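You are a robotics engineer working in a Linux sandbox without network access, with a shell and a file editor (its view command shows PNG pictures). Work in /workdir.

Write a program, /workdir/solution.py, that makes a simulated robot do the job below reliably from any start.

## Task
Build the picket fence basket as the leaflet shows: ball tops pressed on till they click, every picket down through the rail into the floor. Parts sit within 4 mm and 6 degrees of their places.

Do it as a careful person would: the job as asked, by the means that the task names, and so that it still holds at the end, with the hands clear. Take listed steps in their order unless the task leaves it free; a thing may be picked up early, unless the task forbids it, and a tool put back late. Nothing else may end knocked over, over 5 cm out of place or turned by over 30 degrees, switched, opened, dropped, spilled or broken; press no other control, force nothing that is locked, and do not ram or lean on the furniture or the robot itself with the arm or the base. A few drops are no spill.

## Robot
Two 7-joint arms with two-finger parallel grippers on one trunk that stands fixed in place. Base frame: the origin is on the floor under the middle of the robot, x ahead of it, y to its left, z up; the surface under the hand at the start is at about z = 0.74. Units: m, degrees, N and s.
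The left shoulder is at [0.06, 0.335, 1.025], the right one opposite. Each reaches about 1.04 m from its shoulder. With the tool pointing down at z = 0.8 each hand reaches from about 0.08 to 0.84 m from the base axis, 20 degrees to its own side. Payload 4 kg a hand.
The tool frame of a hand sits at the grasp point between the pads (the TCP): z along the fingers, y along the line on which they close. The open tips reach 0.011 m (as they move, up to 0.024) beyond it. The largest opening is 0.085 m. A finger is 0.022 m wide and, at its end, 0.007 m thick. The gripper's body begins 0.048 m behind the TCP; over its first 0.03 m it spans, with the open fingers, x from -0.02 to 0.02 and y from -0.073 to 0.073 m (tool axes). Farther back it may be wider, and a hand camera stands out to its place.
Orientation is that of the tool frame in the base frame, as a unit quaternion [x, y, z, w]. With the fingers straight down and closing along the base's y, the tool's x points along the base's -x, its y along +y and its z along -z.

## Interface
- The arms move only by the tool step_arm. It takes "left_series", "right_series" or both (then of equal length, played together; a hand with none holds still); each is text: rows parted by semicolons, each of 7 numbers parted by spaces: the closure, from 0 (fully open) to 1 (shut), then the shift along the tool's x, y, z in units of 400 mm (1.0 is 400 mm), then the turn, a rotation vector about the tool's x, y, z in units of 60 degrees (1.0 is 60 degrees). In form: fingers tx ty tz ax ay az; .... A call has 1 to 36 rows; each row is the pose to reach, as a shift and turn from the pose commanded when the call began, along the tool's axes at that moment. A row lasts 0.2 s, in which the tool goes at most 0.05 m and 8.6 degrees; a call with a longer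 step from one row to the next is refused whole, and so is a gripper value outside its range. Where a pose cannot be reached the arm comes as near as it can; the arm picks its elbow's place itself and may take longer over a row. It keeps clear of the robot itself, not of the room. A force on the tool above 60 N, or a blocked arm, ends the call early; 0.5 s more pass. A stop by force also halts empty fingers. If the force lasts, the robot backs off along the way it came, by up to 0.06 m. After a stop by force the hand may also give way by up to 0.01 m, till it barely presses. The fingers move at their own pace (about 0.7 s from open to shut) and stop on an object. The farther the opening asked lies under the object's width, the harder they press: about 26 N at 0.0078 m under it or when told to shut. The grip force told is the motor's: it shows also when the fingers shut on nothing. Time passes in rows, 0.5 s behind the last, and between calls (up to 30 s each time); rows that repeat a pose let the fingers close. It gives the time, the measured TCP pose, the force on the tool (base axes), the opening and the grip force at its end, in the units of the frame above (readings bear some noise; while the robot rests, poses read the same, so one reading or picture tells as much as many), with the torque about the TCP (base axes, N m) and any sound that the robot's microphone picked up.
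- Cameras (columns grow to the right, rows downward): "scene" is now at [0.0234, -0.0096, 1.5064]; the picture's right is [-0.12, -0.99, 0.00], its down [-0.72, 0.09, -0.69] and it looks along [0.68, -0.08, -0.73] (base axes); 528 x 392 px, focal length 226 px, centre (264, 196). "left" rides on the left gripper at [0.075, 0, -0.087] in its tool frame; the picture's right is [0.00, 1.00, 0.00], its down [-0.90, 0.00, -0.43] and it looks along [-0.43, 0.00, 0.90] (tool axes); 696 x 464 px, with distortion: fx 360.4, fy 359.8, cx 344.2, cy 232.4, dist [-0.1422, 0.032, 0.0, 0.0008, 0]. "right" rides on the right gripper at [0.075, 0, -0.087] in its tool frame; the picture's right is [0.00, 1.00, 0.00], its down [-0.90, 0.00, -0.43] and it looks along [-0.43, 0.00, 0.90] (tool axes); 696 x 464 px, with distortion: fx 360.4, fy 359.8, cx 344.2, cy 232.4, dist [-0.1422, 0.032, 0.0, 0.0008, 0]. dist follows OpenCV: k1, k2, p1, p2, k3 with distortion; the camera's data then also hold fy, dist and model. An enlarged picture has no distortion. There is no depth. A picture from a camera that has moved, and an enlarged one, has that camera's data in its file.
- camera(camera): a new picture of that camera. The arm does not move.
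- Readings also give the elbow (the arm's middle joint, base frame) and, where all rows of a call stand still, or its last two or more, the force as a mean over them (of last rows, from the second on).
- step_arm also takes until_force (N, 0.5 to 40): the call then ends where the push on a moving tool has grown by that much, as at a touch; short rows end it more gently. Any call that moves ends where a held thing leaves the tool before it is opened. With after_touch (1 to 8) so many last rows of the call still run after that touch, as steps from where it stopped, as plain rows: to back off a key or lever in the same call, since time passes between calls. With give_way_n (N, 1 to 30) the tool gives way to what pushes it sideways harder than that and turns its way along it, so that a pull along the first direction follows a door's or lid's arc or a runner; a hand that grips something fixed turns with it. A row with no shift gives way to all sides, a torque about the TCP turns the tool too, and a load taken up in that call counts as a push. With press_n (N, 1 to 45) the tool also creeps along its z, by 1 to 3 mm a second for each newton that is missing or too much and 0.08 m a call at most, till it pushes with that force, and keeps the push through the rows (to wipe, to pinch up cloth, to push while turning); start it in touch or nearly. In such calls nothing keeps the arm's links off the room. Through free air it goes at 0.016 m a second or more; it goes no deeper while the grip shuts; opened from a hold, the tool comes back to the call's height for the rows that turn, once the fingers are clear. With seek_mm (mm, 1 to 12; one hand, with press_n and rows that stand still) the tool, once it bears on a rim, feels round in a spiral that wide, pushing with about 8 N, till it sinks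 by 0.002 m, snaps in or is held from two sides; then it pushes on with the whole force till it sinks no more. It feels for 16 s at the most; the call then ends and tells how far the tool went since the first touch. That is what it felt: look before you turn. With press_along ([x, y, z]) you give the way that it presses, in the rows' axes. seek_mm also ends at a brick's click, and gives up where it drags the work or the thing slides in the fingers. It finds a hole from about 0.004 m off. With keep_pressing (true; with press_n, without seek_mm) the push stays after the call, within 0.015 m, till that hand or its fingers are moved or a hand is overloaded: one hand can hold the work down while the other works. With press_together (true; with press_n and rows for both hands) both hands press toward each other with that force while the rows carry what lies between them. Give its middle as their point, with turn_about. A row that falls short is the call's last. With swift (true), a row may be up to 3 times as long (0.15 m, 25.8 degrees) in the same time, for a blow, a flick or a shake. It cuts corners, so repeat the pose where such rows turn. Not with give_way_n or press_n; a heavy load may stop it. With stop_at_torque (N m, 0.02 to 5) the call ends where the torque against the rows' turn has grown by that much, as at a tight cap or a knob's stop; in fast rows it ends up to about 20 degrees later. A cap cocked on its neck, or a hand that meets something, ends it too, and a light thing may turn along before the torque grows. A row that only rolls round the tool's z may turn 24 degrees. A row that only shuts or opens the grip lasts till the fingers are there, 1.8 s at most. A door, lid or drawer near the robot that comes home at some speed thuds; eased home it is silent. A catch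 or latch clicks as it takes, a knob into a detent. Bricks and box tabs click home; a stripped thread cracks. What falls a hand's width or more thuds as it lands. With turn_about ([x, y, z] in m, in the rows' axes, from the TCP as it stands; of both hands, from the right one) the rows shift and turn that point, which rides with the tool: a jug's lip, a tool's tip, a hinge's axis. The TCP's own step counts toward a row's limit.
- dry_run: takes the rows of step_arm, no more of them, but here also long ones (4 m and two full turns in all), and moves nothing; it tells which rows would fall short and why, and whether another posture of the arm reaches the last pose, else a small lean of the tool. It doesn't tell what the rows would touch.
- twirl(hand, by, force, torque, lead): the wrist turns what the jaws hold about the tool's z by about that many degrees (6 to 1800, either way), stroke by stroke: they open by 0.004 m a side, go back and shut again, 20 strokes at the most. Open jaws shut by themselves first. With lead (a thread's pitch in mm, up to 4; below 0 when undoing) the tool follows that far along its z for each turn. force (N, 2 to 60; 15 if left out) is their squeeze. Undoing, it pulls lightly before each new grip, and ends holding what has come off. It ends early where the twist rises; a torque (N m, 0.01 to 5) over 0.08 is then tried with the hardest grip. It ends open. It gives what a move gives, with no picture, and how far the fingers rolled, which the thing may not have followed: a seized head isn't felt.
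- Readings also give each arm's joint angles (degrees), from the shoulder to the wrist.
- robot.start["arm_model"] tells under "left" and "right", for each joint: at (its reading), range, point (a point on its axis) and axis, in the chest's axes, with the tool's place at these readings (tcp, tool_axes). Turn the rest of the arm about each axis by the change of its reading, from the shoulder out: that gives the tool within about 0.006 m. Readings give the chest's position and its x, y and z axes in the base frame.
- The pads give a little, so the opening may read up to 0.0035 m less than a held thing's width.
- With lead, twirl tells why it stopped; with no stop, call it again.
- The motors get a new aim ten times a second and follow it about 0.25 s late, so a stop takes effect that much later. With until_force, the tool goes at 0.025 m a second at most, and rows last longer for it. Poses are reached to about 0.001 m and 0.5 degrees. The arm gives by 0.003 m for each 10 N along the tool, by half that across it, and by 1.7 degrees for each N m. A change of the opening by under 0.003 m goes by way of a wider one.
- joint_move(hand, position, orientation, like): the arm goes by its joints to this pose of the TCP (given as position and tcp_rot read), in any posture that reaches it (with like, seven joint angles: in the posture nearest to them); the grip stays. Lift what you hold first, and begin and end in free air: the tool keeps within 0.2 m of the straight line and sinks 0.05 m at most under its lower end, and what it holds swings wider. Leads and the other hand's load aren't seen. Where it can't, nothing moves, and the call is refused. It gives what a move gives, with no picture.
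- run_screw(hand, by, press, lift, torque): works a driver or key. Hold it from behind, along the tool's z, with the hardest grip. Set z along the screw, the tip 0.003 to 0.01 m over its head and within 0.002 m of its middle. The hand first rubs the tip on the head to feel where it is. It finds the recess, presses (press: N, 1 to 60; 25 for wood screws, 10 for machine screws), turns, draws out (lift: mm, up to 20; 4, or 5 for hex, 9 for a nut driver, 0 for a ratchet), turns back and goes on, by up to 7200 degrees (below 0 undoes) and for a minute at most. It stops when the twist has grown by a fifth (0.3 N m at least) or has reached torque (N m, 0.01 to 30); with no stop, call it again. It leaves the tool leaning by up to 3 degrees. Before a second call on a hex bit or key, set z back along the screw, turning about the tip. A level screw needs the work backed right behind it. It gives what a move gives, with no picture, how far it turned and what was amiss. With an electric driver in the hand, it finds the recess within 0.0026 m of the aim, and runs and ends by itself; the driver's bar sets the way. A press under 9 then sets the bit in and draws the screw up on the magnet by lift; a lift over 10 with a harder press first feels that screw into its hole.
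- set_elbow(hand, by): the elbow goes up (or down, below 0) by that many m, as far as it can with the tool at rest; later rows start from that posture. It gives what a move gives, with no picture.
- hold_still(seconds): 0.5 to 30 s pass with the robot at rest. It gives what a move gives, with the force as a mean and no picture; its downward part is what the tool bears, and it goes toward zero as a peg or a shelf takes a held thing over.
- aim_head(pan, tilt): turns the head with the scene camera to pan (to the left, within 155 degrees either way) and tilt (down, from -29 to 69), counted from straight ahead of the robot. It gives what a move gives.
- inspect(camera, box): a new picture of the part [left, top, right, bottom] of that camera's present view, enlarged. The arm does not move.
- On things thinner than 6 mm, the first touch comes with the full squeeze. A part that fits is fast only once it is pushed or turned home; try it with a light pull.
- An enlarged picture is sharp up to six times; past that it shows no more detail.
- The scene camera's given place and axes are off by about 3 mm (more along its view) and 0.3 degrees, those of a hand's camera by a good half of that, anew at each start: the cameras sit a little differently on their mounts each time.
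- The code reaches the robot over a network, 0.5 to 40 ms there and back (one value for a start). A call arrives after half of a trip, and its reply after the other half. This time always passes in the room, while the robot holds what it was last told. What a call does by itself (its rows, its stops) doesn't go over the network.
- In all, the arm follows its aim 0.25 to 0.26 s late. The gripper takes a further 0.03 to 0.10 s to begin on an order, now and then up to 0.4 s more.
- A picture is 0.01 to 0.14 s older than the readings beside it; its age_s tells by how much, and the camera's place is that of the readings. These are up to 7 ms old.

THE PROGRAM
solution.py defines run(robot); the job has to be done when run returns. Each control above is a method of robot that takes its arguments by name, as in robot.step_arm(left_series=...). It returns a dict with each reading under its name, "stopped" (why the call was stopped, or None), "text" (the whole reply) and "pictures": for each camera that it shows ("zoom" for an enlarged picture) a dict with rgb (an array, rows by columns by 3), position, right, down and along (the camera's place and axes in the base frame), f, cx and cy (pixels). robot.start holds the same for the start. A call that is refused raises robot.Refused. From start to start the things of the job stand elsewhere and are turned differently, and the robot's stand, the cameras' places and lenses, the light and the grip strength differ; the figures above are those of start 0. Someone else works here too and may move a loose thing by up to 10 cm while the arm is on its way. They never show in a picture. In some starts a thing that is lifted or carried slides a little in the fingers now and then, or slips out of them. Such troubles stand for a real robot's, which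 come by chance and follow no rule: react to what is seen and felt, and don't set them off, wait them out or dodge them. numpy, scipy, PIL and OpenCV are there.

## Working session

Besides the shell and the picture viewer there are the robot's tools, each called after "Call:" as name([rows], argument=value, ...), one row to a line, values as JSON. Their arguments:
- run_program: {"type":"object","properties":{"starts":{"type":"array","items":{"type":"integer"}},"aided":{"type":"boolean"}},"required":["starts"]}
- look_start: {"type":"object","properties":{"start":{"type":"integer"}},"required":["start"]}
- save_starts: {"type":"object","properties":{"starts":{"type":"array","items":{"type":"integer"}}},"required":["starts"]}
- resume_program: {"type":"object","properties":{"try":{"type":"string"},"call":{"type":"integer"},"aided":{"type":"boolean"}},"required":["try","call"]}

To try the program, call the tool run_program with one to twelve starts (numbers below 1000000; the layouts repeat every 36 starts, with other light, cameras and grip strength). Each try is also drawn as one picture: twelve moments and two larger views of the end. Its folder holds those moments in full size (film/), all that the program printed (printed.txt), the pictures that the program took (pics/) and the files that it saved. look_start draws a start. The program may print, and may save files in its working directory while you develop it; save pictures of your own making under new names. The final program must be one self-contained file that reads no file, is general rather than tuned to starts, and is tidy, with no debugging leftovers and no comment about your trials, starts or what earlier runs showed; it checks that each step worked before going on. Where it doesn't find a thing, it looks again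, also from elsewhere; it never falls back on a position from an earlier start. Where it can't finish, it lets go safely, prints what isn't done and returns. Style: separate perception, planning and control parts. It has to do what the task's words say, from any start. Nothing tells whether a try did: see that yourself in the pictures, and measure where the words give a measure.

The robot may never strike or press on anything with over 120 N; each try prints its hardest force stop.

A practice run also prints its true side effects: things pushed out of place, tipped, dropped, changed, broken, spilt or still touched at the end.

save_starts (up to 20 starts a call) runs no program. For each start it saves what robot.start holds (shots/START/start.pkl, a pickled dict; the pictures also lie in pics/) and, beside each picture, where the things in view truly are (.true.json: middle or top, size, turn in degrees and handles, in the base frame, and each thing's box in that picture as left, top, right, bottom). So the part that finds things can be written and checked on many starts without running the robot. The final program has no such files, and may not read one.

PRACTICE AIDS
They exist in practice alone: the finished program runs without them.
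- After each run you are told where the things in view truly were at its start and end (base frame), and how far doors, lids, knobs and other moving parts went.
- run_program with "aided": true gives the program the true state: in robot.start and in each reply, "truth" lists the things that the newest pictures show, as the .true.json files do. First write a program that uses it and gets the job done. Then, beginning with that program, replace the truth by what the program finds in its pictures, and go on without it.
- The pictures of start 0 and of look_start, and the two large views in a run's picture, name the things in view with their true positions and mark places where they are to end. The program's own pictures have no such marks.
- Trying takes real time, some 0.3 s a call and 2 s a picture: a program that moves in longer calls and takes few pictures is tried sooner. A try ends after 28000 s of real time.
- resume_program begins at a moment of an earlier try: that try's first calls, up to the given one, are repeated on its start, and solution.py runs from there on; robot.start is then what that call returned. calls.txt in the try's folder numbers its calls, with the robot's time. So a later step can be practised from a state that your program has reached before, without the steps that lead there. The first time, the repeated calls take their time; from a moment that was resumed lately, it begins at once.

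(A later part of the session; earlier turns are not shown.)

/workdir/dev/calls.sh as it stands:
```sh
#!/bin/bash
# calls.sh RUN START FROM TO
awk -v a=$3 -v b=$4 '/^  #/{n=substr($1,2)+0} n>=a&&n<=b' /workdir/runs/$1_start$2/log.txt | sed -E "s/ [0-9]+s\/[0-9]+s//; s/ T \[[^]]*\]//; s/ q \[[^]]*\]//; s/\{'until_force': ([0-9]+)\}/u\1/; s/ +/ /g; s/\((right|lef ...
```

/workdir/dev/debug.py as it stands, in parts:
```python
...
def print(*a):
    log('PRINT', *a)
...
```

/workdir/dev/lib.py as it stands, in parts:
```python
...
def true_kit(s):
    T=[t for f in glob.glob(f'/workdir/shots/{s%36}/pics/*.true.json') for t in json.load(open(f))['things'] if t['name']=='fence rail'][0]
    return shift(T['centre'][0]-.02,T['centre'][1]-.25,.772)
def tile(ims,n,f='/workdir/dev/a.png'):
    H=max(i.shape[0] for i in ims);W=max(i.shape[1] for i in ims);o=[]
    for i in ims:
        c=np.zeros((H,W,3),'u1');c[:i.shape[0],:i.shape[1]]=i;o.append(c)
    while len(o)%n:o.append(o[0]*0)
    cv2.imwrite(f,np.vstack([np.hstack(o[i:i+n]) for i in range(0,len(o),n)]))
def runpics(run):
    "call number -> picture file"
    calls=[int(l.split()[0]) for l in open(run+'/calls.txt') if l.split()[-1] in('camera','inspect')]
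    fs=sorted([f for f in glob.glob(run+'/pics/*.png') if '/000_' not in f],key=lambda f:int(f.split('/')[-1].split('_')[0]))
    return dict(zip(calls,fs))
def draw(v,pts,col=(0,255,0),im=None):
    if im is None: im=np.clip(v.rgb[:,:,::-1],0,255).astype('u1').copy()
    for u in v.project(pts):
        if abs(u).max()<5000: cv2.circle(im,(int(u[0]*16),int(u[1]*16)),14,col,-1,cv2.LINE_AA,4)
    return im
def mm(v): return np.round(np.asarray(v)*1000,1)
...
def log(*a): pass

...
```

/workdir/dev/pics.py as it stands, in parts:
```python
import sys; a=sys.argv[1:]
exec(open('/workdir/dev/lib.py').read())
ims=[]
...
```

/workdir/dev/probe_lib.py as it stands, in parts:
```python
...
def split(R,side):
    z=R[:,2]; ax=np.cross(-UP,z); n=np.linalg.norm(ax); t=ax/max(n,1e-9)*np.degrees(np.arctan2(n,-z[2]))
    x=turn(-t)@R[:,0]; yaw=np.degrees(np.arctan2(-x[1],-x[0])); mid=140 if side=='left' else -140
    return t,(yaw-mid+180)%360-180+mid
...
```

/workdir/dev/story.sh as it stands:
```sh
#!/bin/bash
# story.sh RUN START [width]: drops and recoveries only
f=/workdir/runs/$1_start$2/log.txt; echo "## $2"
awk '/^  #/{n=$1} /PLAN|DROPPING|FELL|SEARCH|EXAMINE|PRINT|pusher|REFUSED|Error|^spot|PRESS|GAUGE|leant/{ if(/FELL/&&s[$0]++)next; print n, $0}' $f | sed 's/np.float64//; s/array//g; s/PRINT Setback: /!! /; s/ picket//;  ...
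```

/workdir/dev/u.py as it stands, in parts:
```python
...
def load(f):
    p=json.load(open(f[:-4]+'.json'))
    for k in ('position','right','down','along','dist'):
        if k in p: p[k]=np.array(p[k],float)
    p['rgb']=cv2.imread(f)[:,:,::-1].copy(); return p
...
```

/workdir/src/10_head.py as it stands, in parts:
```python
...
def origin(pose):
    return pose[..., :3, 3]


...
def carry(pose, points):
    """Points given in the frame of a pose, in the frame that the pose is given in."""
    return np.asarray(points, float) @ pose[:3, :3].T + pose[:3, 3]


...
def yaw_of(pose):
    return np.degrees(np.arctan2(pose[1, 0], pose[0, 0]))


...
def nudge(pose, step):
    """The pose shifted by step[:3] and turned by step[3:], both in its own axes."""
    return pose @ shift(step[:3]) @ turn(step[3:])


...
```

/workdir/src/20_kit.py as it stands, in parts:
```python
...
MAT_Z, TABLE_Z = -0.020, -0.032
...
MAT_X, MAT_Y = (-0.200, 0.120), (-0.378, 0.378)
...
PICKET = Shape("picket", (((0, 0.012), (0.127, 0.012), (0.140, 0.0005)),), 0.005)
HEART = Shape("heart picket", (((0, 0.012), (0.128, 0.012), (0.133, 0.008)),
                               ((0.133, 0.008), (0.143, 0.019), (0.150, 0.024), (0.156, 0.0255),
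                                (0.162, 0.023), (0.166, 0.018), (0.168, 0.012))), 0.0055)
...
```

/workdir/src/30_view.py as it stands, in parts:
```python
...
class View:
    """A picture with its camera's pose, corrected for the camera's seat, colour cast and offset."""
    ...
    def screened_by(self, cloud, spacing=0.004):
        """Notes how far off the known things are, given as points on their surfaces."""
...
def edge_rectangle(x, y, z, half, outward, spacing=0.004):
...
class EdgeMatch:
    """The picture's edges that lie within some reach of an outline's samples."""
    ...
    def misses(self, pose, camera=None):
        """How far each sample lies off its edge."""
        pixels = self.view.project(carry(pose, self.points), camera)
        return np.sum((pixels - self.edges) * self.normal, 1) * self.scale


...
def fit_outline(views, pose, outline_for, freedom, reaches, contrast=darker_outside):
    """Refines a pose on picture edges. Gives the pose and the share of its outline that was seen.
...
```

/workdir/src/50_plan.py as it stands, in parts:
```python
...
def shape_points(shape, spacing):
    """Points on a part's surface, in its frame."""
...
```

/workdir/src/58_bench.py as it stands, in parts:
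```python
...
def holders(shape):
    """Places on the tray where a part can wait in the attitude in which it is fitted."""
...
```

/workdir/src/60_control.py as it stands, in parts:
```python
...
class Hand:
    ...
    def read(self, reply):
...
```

```bash
cd /workdir; grep -B3 "NO WAY" /tmp/r_ball.txt | grep -A3 "==" | grep "==\|NO WAY" | grep -B1 "NO WAY" | grep "=="; grep -B6 "NO WAY" /tmp/r_picket.txt | grep "==\|NO WAY" | grep -B1 "NO WAY" | grep "=="; grep -c "==" /tmp/r_*.txt
```

```text
== ball 2 lay 30 done 5 [71, 50, 12, 68, 82]
== ball 14 lay 5 done 7 [35, 71, 12, 274, 82]
== ball 21 lay 10 done 6 [37, 65, 12, 152, 82]
== ball 31 lay 19 done 6 [25, 89, 12, 18, 82]
== ball 45 lay 33 done 7 [54, 5, 12, 287, 82]
== ball 48 lay 4 done 6 [-26, 76, 12, 212, 82]
== picket 2 lay 30 done 11 [71, 5, 3, 68, 90]
== picket 6 lay 16 done 12 [-72, -39, 3, 243, 90]
== picket 11 lay 4 done 13 [-13, -58, 3, 85, 90]
== picket 25 lay 18 done 9 [62, 23, 3, 330, 90]
== picket 35 lay 3 done 13 [-4, -18, 3, 58, 90]
== picket 38 lay 8 done 11 [13, -61, 3, 194, 90]
== picket 46 lay 18 done 9 [64, 26, 3, 24, 90]
== picket 48 lay 4 done 14 [17, -5, 3, 319, 90]
== picket 50 lay 28 done 17 [-15, -32, 3, 23, 90]
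== picket 51 lay 13 done 12 [-59, 8, 3, 218, 90]
== picket 53 lay 27 done 16 [2, 29, 3, 323, 90]
== picket 67 lay 28 done 10 [72, 1, 3, 122, 90]
/tmp/r_ball.txt:50
/tmp/r_picket.txt:69
/tmp/r_post.txt:50
```

```bash
cd /workdir; dev/calls.sh 017 33 146 156 200; tail -30 runs/017_start33/log.txt | cut -c1-220; cat runs/017_start33/printed.txt | tail -20 | cut -c1-300
```

```text
 #146 camera {'camera': 'left'}
rail share 0.8175895765472313
again rail (array([ 0.1, -0.2, 0. ]), np.float64(0.0))
 #147 l s6 [586.1 279.7 795.9] F [0.5, -0.8, -0.3] w40.4 u5 
 #148 l s5 [585.3 279.6 783.9] F [0.5, 0.4, -0.6] w40.4 u5 
 #149 l s1 [585.4 279.7 784. ] F [0.1, -0.6, -0.9] w23.9 
 #150 l s3 [585.1 279.6 815. ] F [0.4, -0.1, -1.4] w23.9 
 TRUE rail [ 0.1 0.1 -0.1] tilt 0 yaw -90.0 model 0.1 -179.8
DROPPING rail 11 13
 #151 l s13 [561.3 29.2 919.2] F [-0.5, -0.2, 0.1] w27.7 
 TRUE rail [-3. 3.3 46.2] tilt 0 yaw -91.0 model 0.3 -179.8
 #152 l s5 [562.6 29.6 964. ] F [-0.2, 0.8, 0.2] w0.0 
 TRUE rail [-5.7 6.7 88.9] tilt 0 yaw -92.0 model 0.3 -179.7
PRINT Setback: the rail slipped out of the fingers.
 #153 l s1 [562.6 29.6 964. ] F [0.3, 0.5, 0.1] w0.0 u15 
 #154 l s16 [ 462.2 462.9 1077.3] F [0.1, 0.3, -0.2] w0.0 
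 #155 inspect {'camera': 'scene', 'box': [211, 168, 299, 234]}
TRAY [-4.4 -4.5 0. ] -3.87 0.62
 #156 inspect {'camera': 'scene', 'box': [182, 144, 328, 252]}
  File "solution.py", line 2531, in run
    try: _run(SPY)
         ~~~~^^^^^
  File "solution.py", line 2594, in _run
    _run0(robot)
    ~~~~~^^^^^^^
  File "solution.py", line 2491, in run
    Job(robot).build()
    ~~~~~~~~~~~~~~~~^^
  File "solution.py", line 2485, in build
    self.scout.basket_view((0, 0.14))
    ~~~~~~~~~~~~~~~~~~~~~~^^^^^^^^^^^
  File "solution.py", line 2031, in basket_view
    self.mover.park()
    ~~~~~~~~~~~~~~~^^
  File "solution.py", line 1946, in park
    self.travel(hand, rest, alone=False)
    ~~~~~~~~~~~^^^^^^^^^^^^^^^^^^^^^^^^^
  File "solution.py", line 2565, in _travel2
    try: _travel(self, hand, pose, alone)
         ~~~~~~~^^^^^^^^^^^^^^^^^^^^^^^^^
  File "solution.py", line 1921, in travel
    path = self.find_route(hand, self.bench.relief(hand.part), pose)
  File "solution.py", line 1940, in find_route
    raise Setback("no way leads to where the hand has to go")
<run_path>.Setback: no way leads to where the hand has to go

  #922 camera {'camera': 'scene'}
  #923 camera {'camera': 'left'}
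  #924 camera {'camera': 'right'}
ay leads to where the hand has to go")
<run_path>.Setback: no way leads to where the hand has to go
```

View /workdir/runs/017_start33/film.png

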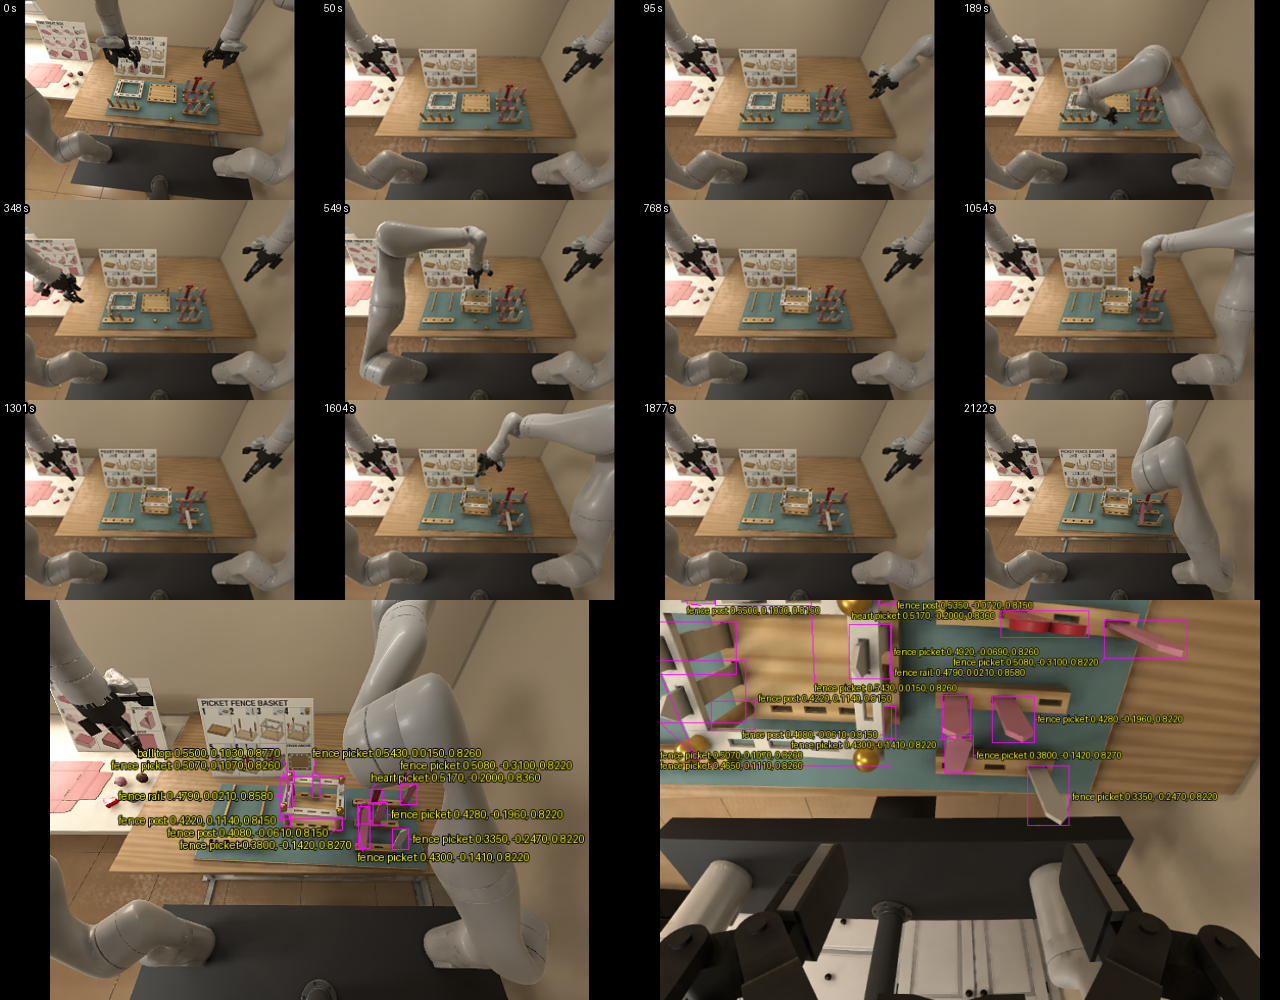

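```bash
cd /workdir; grep -n "no way" runs/017_start33/log.txt | head -3; awk '/^  #/{n=substr($1,2)+0} n>=893&&n<=908' runs/017_start33/log.txt | sed -E "s/ [0-9]+s\/[0-9]+s//; s/ T \[[^]]*\]//; s/ +/ /g" | cut -c1-170
```

```text
1886:PRINT Setback: no way leads to where the hand has to go.
1889:PRINT Setback: no way leads to where the hand has to go.
1892:PRINT Setback: no way leads to where the hand has to go.
 #893 r s12 [ 295.6 -213.8 1014.1] F [0.6, -0.4, 1.1] w84.9 q [-27 -16 -20 130 -32 60 82] 
 #894 camera {'camera': 'right'}
 #895 r s17 [ 425.7 -124.1 1015.4] F [-1.0, -0.5, 0.4] w84.9 q [ 4 29 -34 81 9 85 -38] 
 #896 camera {'camera': 'right'}
 #897 r s20 [ 306.7 -56.5 1017.2] F [0.4, -0.3, 0.4] w84.9 q [ 12 27 -65 96 32 84 37] 
 #898 camera {'camera': 'right'}
FELL pink picket [ -85.6 -170.8 55. ] 45 -94.0 [0.775, 0.879]
SEARCH pink picket [('0.51', -88, -170, 55, 45), ('0.50', -88, -170, 54, 43), ('0.50', -87, -170, 55, 44)]
 #899 r s15 [ 459.7 -451. 1079. ] F [0.6, -0.1, 0.5] w84.9 q [-49 20 -46 82 15 84 43] 
 #900 inspect {'camera': 'scene', 'box': [262, 189, 350, 254]}
 #901 r s10 [ 301. -268.1 1022.8] F [0.0, -0.8, -0.7] w84.9 q [-69 -14 -28 133 -43 74 120] 
 #902 inspect {'camera': 'right', 'box': [247, 71, 459, 212]}
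 #903 r s20 [ 455.6 -140.1 1051.8] F [-0.8, 0.1, 0.3] w84.9 q [-124 -43 -104 71 -38 107 11] 
 #904 inspect {'camera': 'right', 'box': [280, 131, 414, 220]}
 #905 r s1 [ 455.6 -140.2 1052. ] F [0.0, -0.1, 0.2] w84.9 q [-124 -42 -104 71 -38 107 11] 
PRINT Setback: no way leads to where the hand has to go.
 #906 r s1 [ 455.6 -140.2 1052. ] F [-0.2, 0.9, 0.4] w84.9 q [-124 -42 -104 71 -38 107 11] {'until_force': 15} 
 #907 r s1 [ 455.6 -140.2 1052. ] F [0.0, 0.1, -0.2] w84.9 q [-124 -42 -104 71 -38 107 11] 
PRINT Setback: no way leads to where the hand has to go.
 #908 r s1 [ 455.6 -140.2 1052. ] F [-0.6, 0.3, 0.2] w84.9 q [-124 -42 -104 71 -38 107 11] {'until_force': 15} 
```

```bash
cd /workdir; grep -m8 "inspect" runs/017_start33/log.txt; cat > dev/t_mat.py <<'EOF'
exec(open('/workdir/dev/lib.py').read())
import re
def mat_outline(_eye):
    return edge_rectangle(np.mean(MAT_X), 0, MAT_Z, (np.ptp(MAT_X) / 2, MAT_Y[1]), 1, 0.006)
ims=[]
for run in sorted(glob.glob('/workdir/runs/01[67]_start*')):
    fs=sorted(glob.glob(run+'/*_plan.pkl'))
    if not fs: continue
    st,=pickle.load(open(fs[0],'rb')); R=runpics(run)
    ns=[int(m) for m in re.findall(r"#(\d+) inspect \{'camera': 'scene'",open(run+'/log.txt').read())][2:4]
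    K=true_kit(int(run.split('start')[1]))
    cloud=np.concatenate([carry(K@p.pose,shape_points(HEART,0.004)) for p in holders(PICKET)])
    views=[View(load(R[n]),*st['cams']['scene']).screened_by(cloud) for n in ns]
    P,share=fit_outline(views,nudge(K,[.004,-.003,0,0,0,1]),mat_outline,[0.02,0.02,0,0,0,3],(0.016,0.008,0.004,0.002),warmth)
    m=[EdgeMatch(v,K,mat_outline(0),0.003,warmth) for v in views]
    pts=np.concatenate([x.points for x in m]); ms=np.concatenate([x.misses(K) for x in m])
    sides=[np.median(ms[s]) for s in (pts[:,0]<MAT_X[0]+1e-4,pts[:,0]>MAT_X[1]-1e-4,pts[:,1]<MAT_Y[0]+1e-4,pts[:,1]>MAT_Y[1]-1e-4)]
    print(run[14:],mm(origin(P)-origin(K)),round(yaw_of(P),3),round(share,2),mm(sides))
    if len(ims)<2: ims+=[cv2.resize(draw(v,carry(P,mat_outline(0)[::3,0])),None,fx=1.5,fy=1.5) for v in views]
tile(ims,2)
EOF
python dev/t_mat.py
```

```text
  #7 inspect {'camera': 'scene', 'box': [211, 168, 299, 234]}
  #23 inspect {'camera': 'scene', 'box': [275, 165, 375, 239]}
  #24 inspect {'camera': 'scene', 'box': [236, 144, 435, 291]}
  #25 inspect {'camera': 'scene', 'box': [71, 144, 270, 291]}
  #27 inspect {'camera': 'right', 'box': [274, 101, 409, 191]}
  #29 inspect {'camera': 'right', 'box': [244, 28, 378, 117]}
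  #31 inspect {'camera': 'right', 'box': [272, 100, 408, 191]}
  #33 inspect {'camera': 'right', 'box': [270, 16, 407, 108]}
016_start16 [ 3.  -1.1  0. ] 0.122 0.53 [2.4 2.6 1.5 1.2]
016_start17 [ 3.2 -1.8  0. ] 0.04 0.52 [nan 2.4 1.6 1.7]
016_start18 [ 3.4 -1.3  0. ] 0.134 0.53 [2.6 2.1 2.  1.2]
016_start21 [ 2.4 -1.   0. ] 0.073 0.53 [2.4 2.9 1.8 1. ]
016_start22 [ 3.7 -1.3  0. ] 0.068 0.51 [0.9 2.  2.  1.3]
016_start23 [ 3.4 -1.6  0. ] 0.032 0.51 [0.8 2.3 1.7 1.5]
016_start24 [ 2.8 -2.1  0. ] -0.002 0.53 [2.8 2.7 1.5 2. ]
017_start16 [ 2.9 -1.2  0. ] 0.098 0.52 [2.6 2.7 1.4 1.3]
017_start25 [ 3.3 -1.6  0. ] -0.024 0.51 [0.3 1.9 1.8 1.5]
017_start26 [ 3.2 -0.9  0. ] 0.018 0.51 [0.3 2.4 1.8 1. ]
017_start28 [3.7 2.2 0. ] -0.005 0.48 [0.8 2.4 2.2 1.2]
017_start32 [3.7 1.7 0. ] 0.044 0.5 [0.5 2.  1.7 1.7]
017_start33 [ 3.9 -0.9  0. ] -0.014 0.52 [0.8 1.9 2.1 0.9]
017_start34 [ 3.  -2.5  0. ] -0.007 0.51 [1.8 2.7 1.2 2.4]
017_start35 [3.6 1.8 0. ] -0.11 0.51 [1.1 1.9 2.  1.2]
numpy/_core/fromnumeric.py:3860: RuntimeWarning: Mean of empty slice.
  return _methods._mean(a, axis=axis, dtype=dtype,
numpy/_core/_methods.py:144: RuntimeWarning: invalid value encountered in scalar divide
  ret = ret.dtype.type(ret / rcount)
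```

View /workdir/dev/a.png

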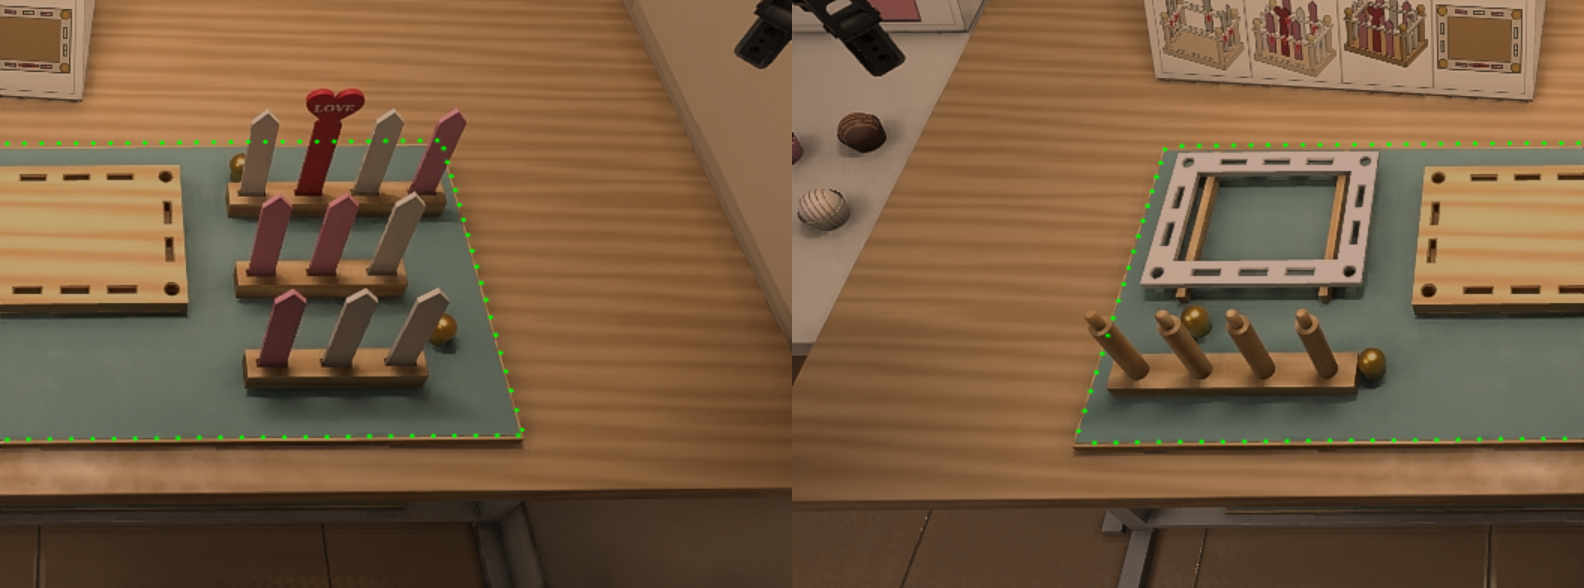

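```bash
cd /workdir; sed -i 's/(np.ptp(MAT_X) \/ 2, MAT_Y\[1\])/(0.1565,0.3765)/' dev/t_mat.py; python dev/t_mat.py 2>/dev/null
```

```text
016_start16 [-0.4  0.3  0. ] 0.119 0.99 [nan nan nan nan]
016_start17 [-0.2 -0.1  0. ] 0.037 0.99 [nan nan nan nan]
016_start18 [0.1 0.5 0. ] 0.118 0.98 [nan nan nan nan]
016_start21 [-0.9  0.4  0. ] 0.067 0.98 [nan nan nan nan]
016_start22 [0.4 0.4 0. ] 0.053 0.98 [nan nan nan nan]
016_start23 [0.1 0.  0. ] 0.011 0.98 [nan nan nan nan]
016_start24 [-0.6 -0.4  0. ] -0.011 0.99 [nan nan nan nan]
017_start16 [-0.5  0.2  0. ] 0.095 0.99 [nan nan nan nan]
017_start25 [-0.   0.1  0. ] -0.037 0.96 [nan nan nan nan]
017_start26 [-0.1  0.5  0. ] 0.016 0.97 [nan nan nan nan]
017_start28 [0.2 0.5 0. ] 0.003 0.95 [nan nan nan nan]
017_start32 [ 0.3 -0.   0. ] 0.042 0.97 [nan nan nan nan]
017_start33 [0.6 0.6 0. ] -0.012 0.96 [nan nan nan nan]
017_start34 [-0.3 -0.7  0. ] -0.024 0.96 [nan nan nan nan]
017_start35 [0.2 0.3 0. ] -0.115 0.98 [nan nan nan nan]
```

```bash
cd /workdir; cat dev/t_f1.py; cat dev/t_plan.py; dev/story.sh 017 34 150 | head -40
```

```text
from t_f0 import *
for pat in sys.argv[1:]:
  for name,views,st,t in rounds(pat):
    t0=time.time(); b,part=bench_of(st)
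    for v in views if b.leaflet is not None else (): v.blank_out(carry(b.leaflet,leaflet_points(0.02)))
    C=[Clues(v,known_outline(b.kit,b.solids(part),v.eye),part.paint) for v in views]
    F=search_part(C,part.shape,b.relief(part),[part.pose]+[b.pose_of(p) for p in holders(part.shape)+b.open_places() if p.shape is part.shape and b.has_room_for(part,b.pose_of(p))])
    c0=np.array(t['centre'])
    print(name[9:15],part,sum(v.shows(c0[None],v.project(c0[None]))[0] for v in views),'%.0fs'%(time.time()-t0),*['%.2f:%.0f'%(v,1000*np.linalg.norm(carry(p,part.shape.middle)-c0)) for v,p in F])
exec(open('/workdir/dev/lib.py').read())
B=pickle.load(open('/workdir/dev/balls.pkl','rb'))
class R: start=pickle.load(open(f'/workdir/shots/0/start.pkl','rb'))
def world(kit,leaflet=None,done=0):
    job=Job(R); b=job.bench; b.kit=kit; b.leaflet=leaflet
    for a in job.mover.arms: a.bench=kit
    cols=['pink','white','white','pink','pink','white','white','red','white','pink']
    b.parts=[Part(p.shape,b.pose_of(p),place=p) for p in holders(POST)+holders(RAIL)]+[Part(HEART if c=='red' else PICKET,b.pose_of(p),c,place=p) for p,c in zip(holders(PICKET),cols)]
    for pl in b.places[:done]:
        if pl.shape is BALL: b.parts.append(Part(BALL,np.eye(4)))
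        b.loose(pl.shape,pl.colour)[0].put(b.pose_of(pl),place=pl)
    return job
def from_state(st):
    job=world(st['kit'],st['leaflet']); b=job.bench; b.parts=[]
    for n,p,c,step in st['parts']:
        part=Part(SH[n],p,c); b.parts.append(part)
        if step is not None: part.place=min([q for q in (b.places if step else holders(part.shape)) if q.shape is part.shape],key=lambda q:gap(b.pose_of(q),p)[0])
    part=Part(SH[st['shape']],st['part'],st['colour']); b.parts.append(part)
    return job,part
def lie(shape,x,y,z,heading,tilt=90,roll=0): return shift(x/1e3,y/1e3,z/1e3)@turn(heading*EZ)@turn(tilt*EY)@turn(roll*EZ)@shift(-shape.middle*(shape is not BALL))
def solve(job,part):
    t=time.time()
    for i in range(4):
        if part.place or (part.shape is BALL and i and tilt_of(part.pose)<5 and carry(inverse(job.bench.kit),part.middle)[0]<-.14): break
        step=next(p.step for p in job.bench.places if (p.shape,p.colour)==(part.shape,part.colour))
        plan=job.planner.retrieve(part,job.places_for(part,step)); print('   ',describe(plan))
        if plan.transfer: part.put(plan.transfer.put.pose,'known',plan.place if plan.place.mouths else None)
        elif plan.stroke: part.put(shift(plan.stroke.push)@part.pose)
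        else: break
    if time.time()-t>20: print('   %.0fs'%(time.time()-t))
CASES=[(POST,0,(54,-36,9,130)),(POST,3,(0,0,9,30)),(POST,1,(-84,181,-11,120)),(POST,2,(0,125,-11,0)),(POST,2,(-100,250,-11,90)),(POST,2,(-88,20,-11,90)),(POST,2,(20,250,-11,0)),
  (PICKET,9,(25,-130,-17.5,0)),(PICKET,9,(3,-123,-17.5,184)),(PICKET,15,(3,-123,-17.5,184)),(PICKET,9,(-25,73,69,90,9)),(PICKET,10,(22,-105,50,90,6)),(PICKET,11,(-5,-169,54,180,43)),
  (PICKET,10,(-95,-220,-17.5,90)),(PICKET,10,(-140,-60,-17.5,45)),(PICKET,10,(0,0,2.5,90)),(PICKET,14,(-95,-170,5.5,0)),(PICKET,12,(-120,-120,-17.5,180)),(PICKET,12,(-120,-120,-17.5,0)),(HEART,18,(-130,-50,-17.5,60)),(PICKET,12,(10,0,52,0,45)),(PICKET,12,(-105,-60,45,0,22)),
  (BALL,6,(0,0,12,40,81.6)),(BALL,6,(-40,50,12,40,81.6)),(BALL,6,(40,-50,19,0,0)),(BALL,6,(-95,40,-8,140,81.6)),(BALL,6,(10,120,-8,0,81.6)),(BALL,6,(10,-120,-8,0,81.6)),(BALL,6,(100,0,-8,90,81.6))]
if __name__=='__main__':
  for k in (map(int,sys.argv[1:]) if sys.argv[1:] else range(len(CASES))):
    shape,done,a=CASES[k]
    job=world(true_kit(13),B[13][0],done); b=job.bench
    if shape is BALL: b.parts.append(Part(BALL,np.eye(4)))
    pose=b.kit@lie(shape,*a)
    part=min([p for p in b.parts if p.shape is shape and not p.fitted],key=lambda p:gap(p.pose,pose)[0]); part.put(pose)
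    print('==',k,part,done,a); solve(job,part)
## 34
#44 PLAN ball top 14.6 right -> [-145. -85.] step 0 tilt 0; 6.1+5.4 lean 30 30
#55 PLAN post 1.2 left -> [ 64. -88.] step 2 tilt 0; 0.1+0.1 lean 8 8
#140 DROPPING ball top 6 9
#168 PLAN ball top 1.7 left -> [-64. -88.] step 4 tilt 0; 1.4+0.3 lean 0 0
#181 PLAN white 3.1 right -> [21. 88.] step 5 tilt 0; 0.0+1.3 lean 0 0
#188 DROPPING white 13 23
#200 FELL white [136.6 -59.4 -29.9] 90 180.0 [0.74, 0.745]
#200 SEARCH white [('0.35', 55, -1, 90, 90), ('0.23', -71, 11, 89, 90), ('0.23', -6, 78, 92, 92)]
#208 EXAMINE white [-6.3 80.3 93.8] tilt 90.1 slant -0.99 share 0.52 paint 0.94
#216 SEARCH white [('0.26', -9, 80, 92, 90), ('0.25', -57, -12, 89, 89), ('0.25', 6, 80, 91, 92)]
#224 EXAMINE white [-6.3 81.5 88.1] tilt 89.5 slant -1.00 share 0.43 paint 1.00
#233 EXAMINE white [11.7 81.4 87.9] tilt 89.9 slant -1.00 share 0.46 paint 1.00
#241 EXAMINE white [131.7 -59.5 -23.2] tilt 96.0 slant 0.02 share 0.38 paint 0.95
#250 SEARCH white [('0.47', 136, -59, -30, 87), ('0.46', 136, -59, -30, 87), ('0.45', 137, -59, -30, 89)]
#258 EXAMINE white [136.7 -59.3 -30. ] tilt 89.9 slant -0.01 share 0.79 paint 1.00
#258 PLAN white 2.2 right -> [21. 88.] step 5 tilt 0; 0.0+1.3 lean 0 0
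#271 PLAN white 2.2 right -> [-21. 88.] step 5 tilt 0; 0.0+1.2 lean 0 0
#314 DROPPING pink 4 15
#326 FELL pink [ 48.8 -123.7 -7.9] 90 140.0 [0.752, 0.776]
#326 SEARCH pink [('0.42', 48, -124, -7, 89), ('0.41', 44, -124, -8, 89), ('0.41', 48, -124, -6, 86)]
#334 EXAMINE pink [ 48.8 -124.8 -8.6] tilt 90.2 slant 1.00 share 0.87 paint 0.95
#334 PLAN pink 27.2 PUSH right [59.7 5.6 0. ] with pink picket lean 0
#342 pusher early 0.8 True
#360 FELL pink [ 103.8 -114.6 -7.9] 90 -171.0 [0.752, 0.776]
#360 EXAMINE pink [ 104.8 -117. -8.6] tilt 90.7 slant 1.00 share 0.36 paint 0.93
#369 SEARCH pink [('0.43', 103, -116, -9, 90), ('0.42', 103, -116, -8, 90), ('0.42', 103, -115, -8, 90)]
#377 EXAMINE pink [ 103.6 -115.7 -8.4] tilt 90.3 slant -1.00 share 0.82 paint 1.00
#377 PLAN pink 10.7 left HANDOVER -> [-140. -225.] step 0 tilt 0; 3.7+0.0 lean 15 0
#401 PLAN pink 1.3 right -> [64. 43.] step 6 tilt 0; 0.0+1.2 lean 0 0
#413 PLAN pink 1.3 right -> [ 64. -43.] step 6 tilt 0; 0.0+1.2 lean 0 0
#442 DROPPING pink 7 18
#455 FELL pink [ -43.7 -275.1 7.1] 87 -90.0 [0.773, 0.785]
#455 SEARCH pink [('0.65', -43, -276, 6, 87), ('0.64', -43, -275, 5, 87), ('0.64', -43, -275, 5, 87)]
#465 EXAMINE pink [ -43.1 -275.5 6.1] tilt 86.6 slant 0.01 share 0.82 paint 1.00
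#465 PLAN pink 11.9 right -> [-120. 10.6] step 0 tilt 90; 2.2+1.0 lean 3 0
#485 FELL pink [-155.5 -50.4 -17.9] 90 -30.0 [0.752, 0.757]
#485 EXAMINE pink [-154.9 -50.1 -17.9] tilt 89.9 slant 0.00 share 0.81 paint 1.00
#485 PLAN pink 9.0 left HANDOVER -> [-140. -170.] step 0 tilt 0; 2.3+0.0 lean 0 0
#509 PLAN pink 1.2 right -> [-64. -43.] step 6 tilt 0; 0.0+1.2 lean 0 0
```

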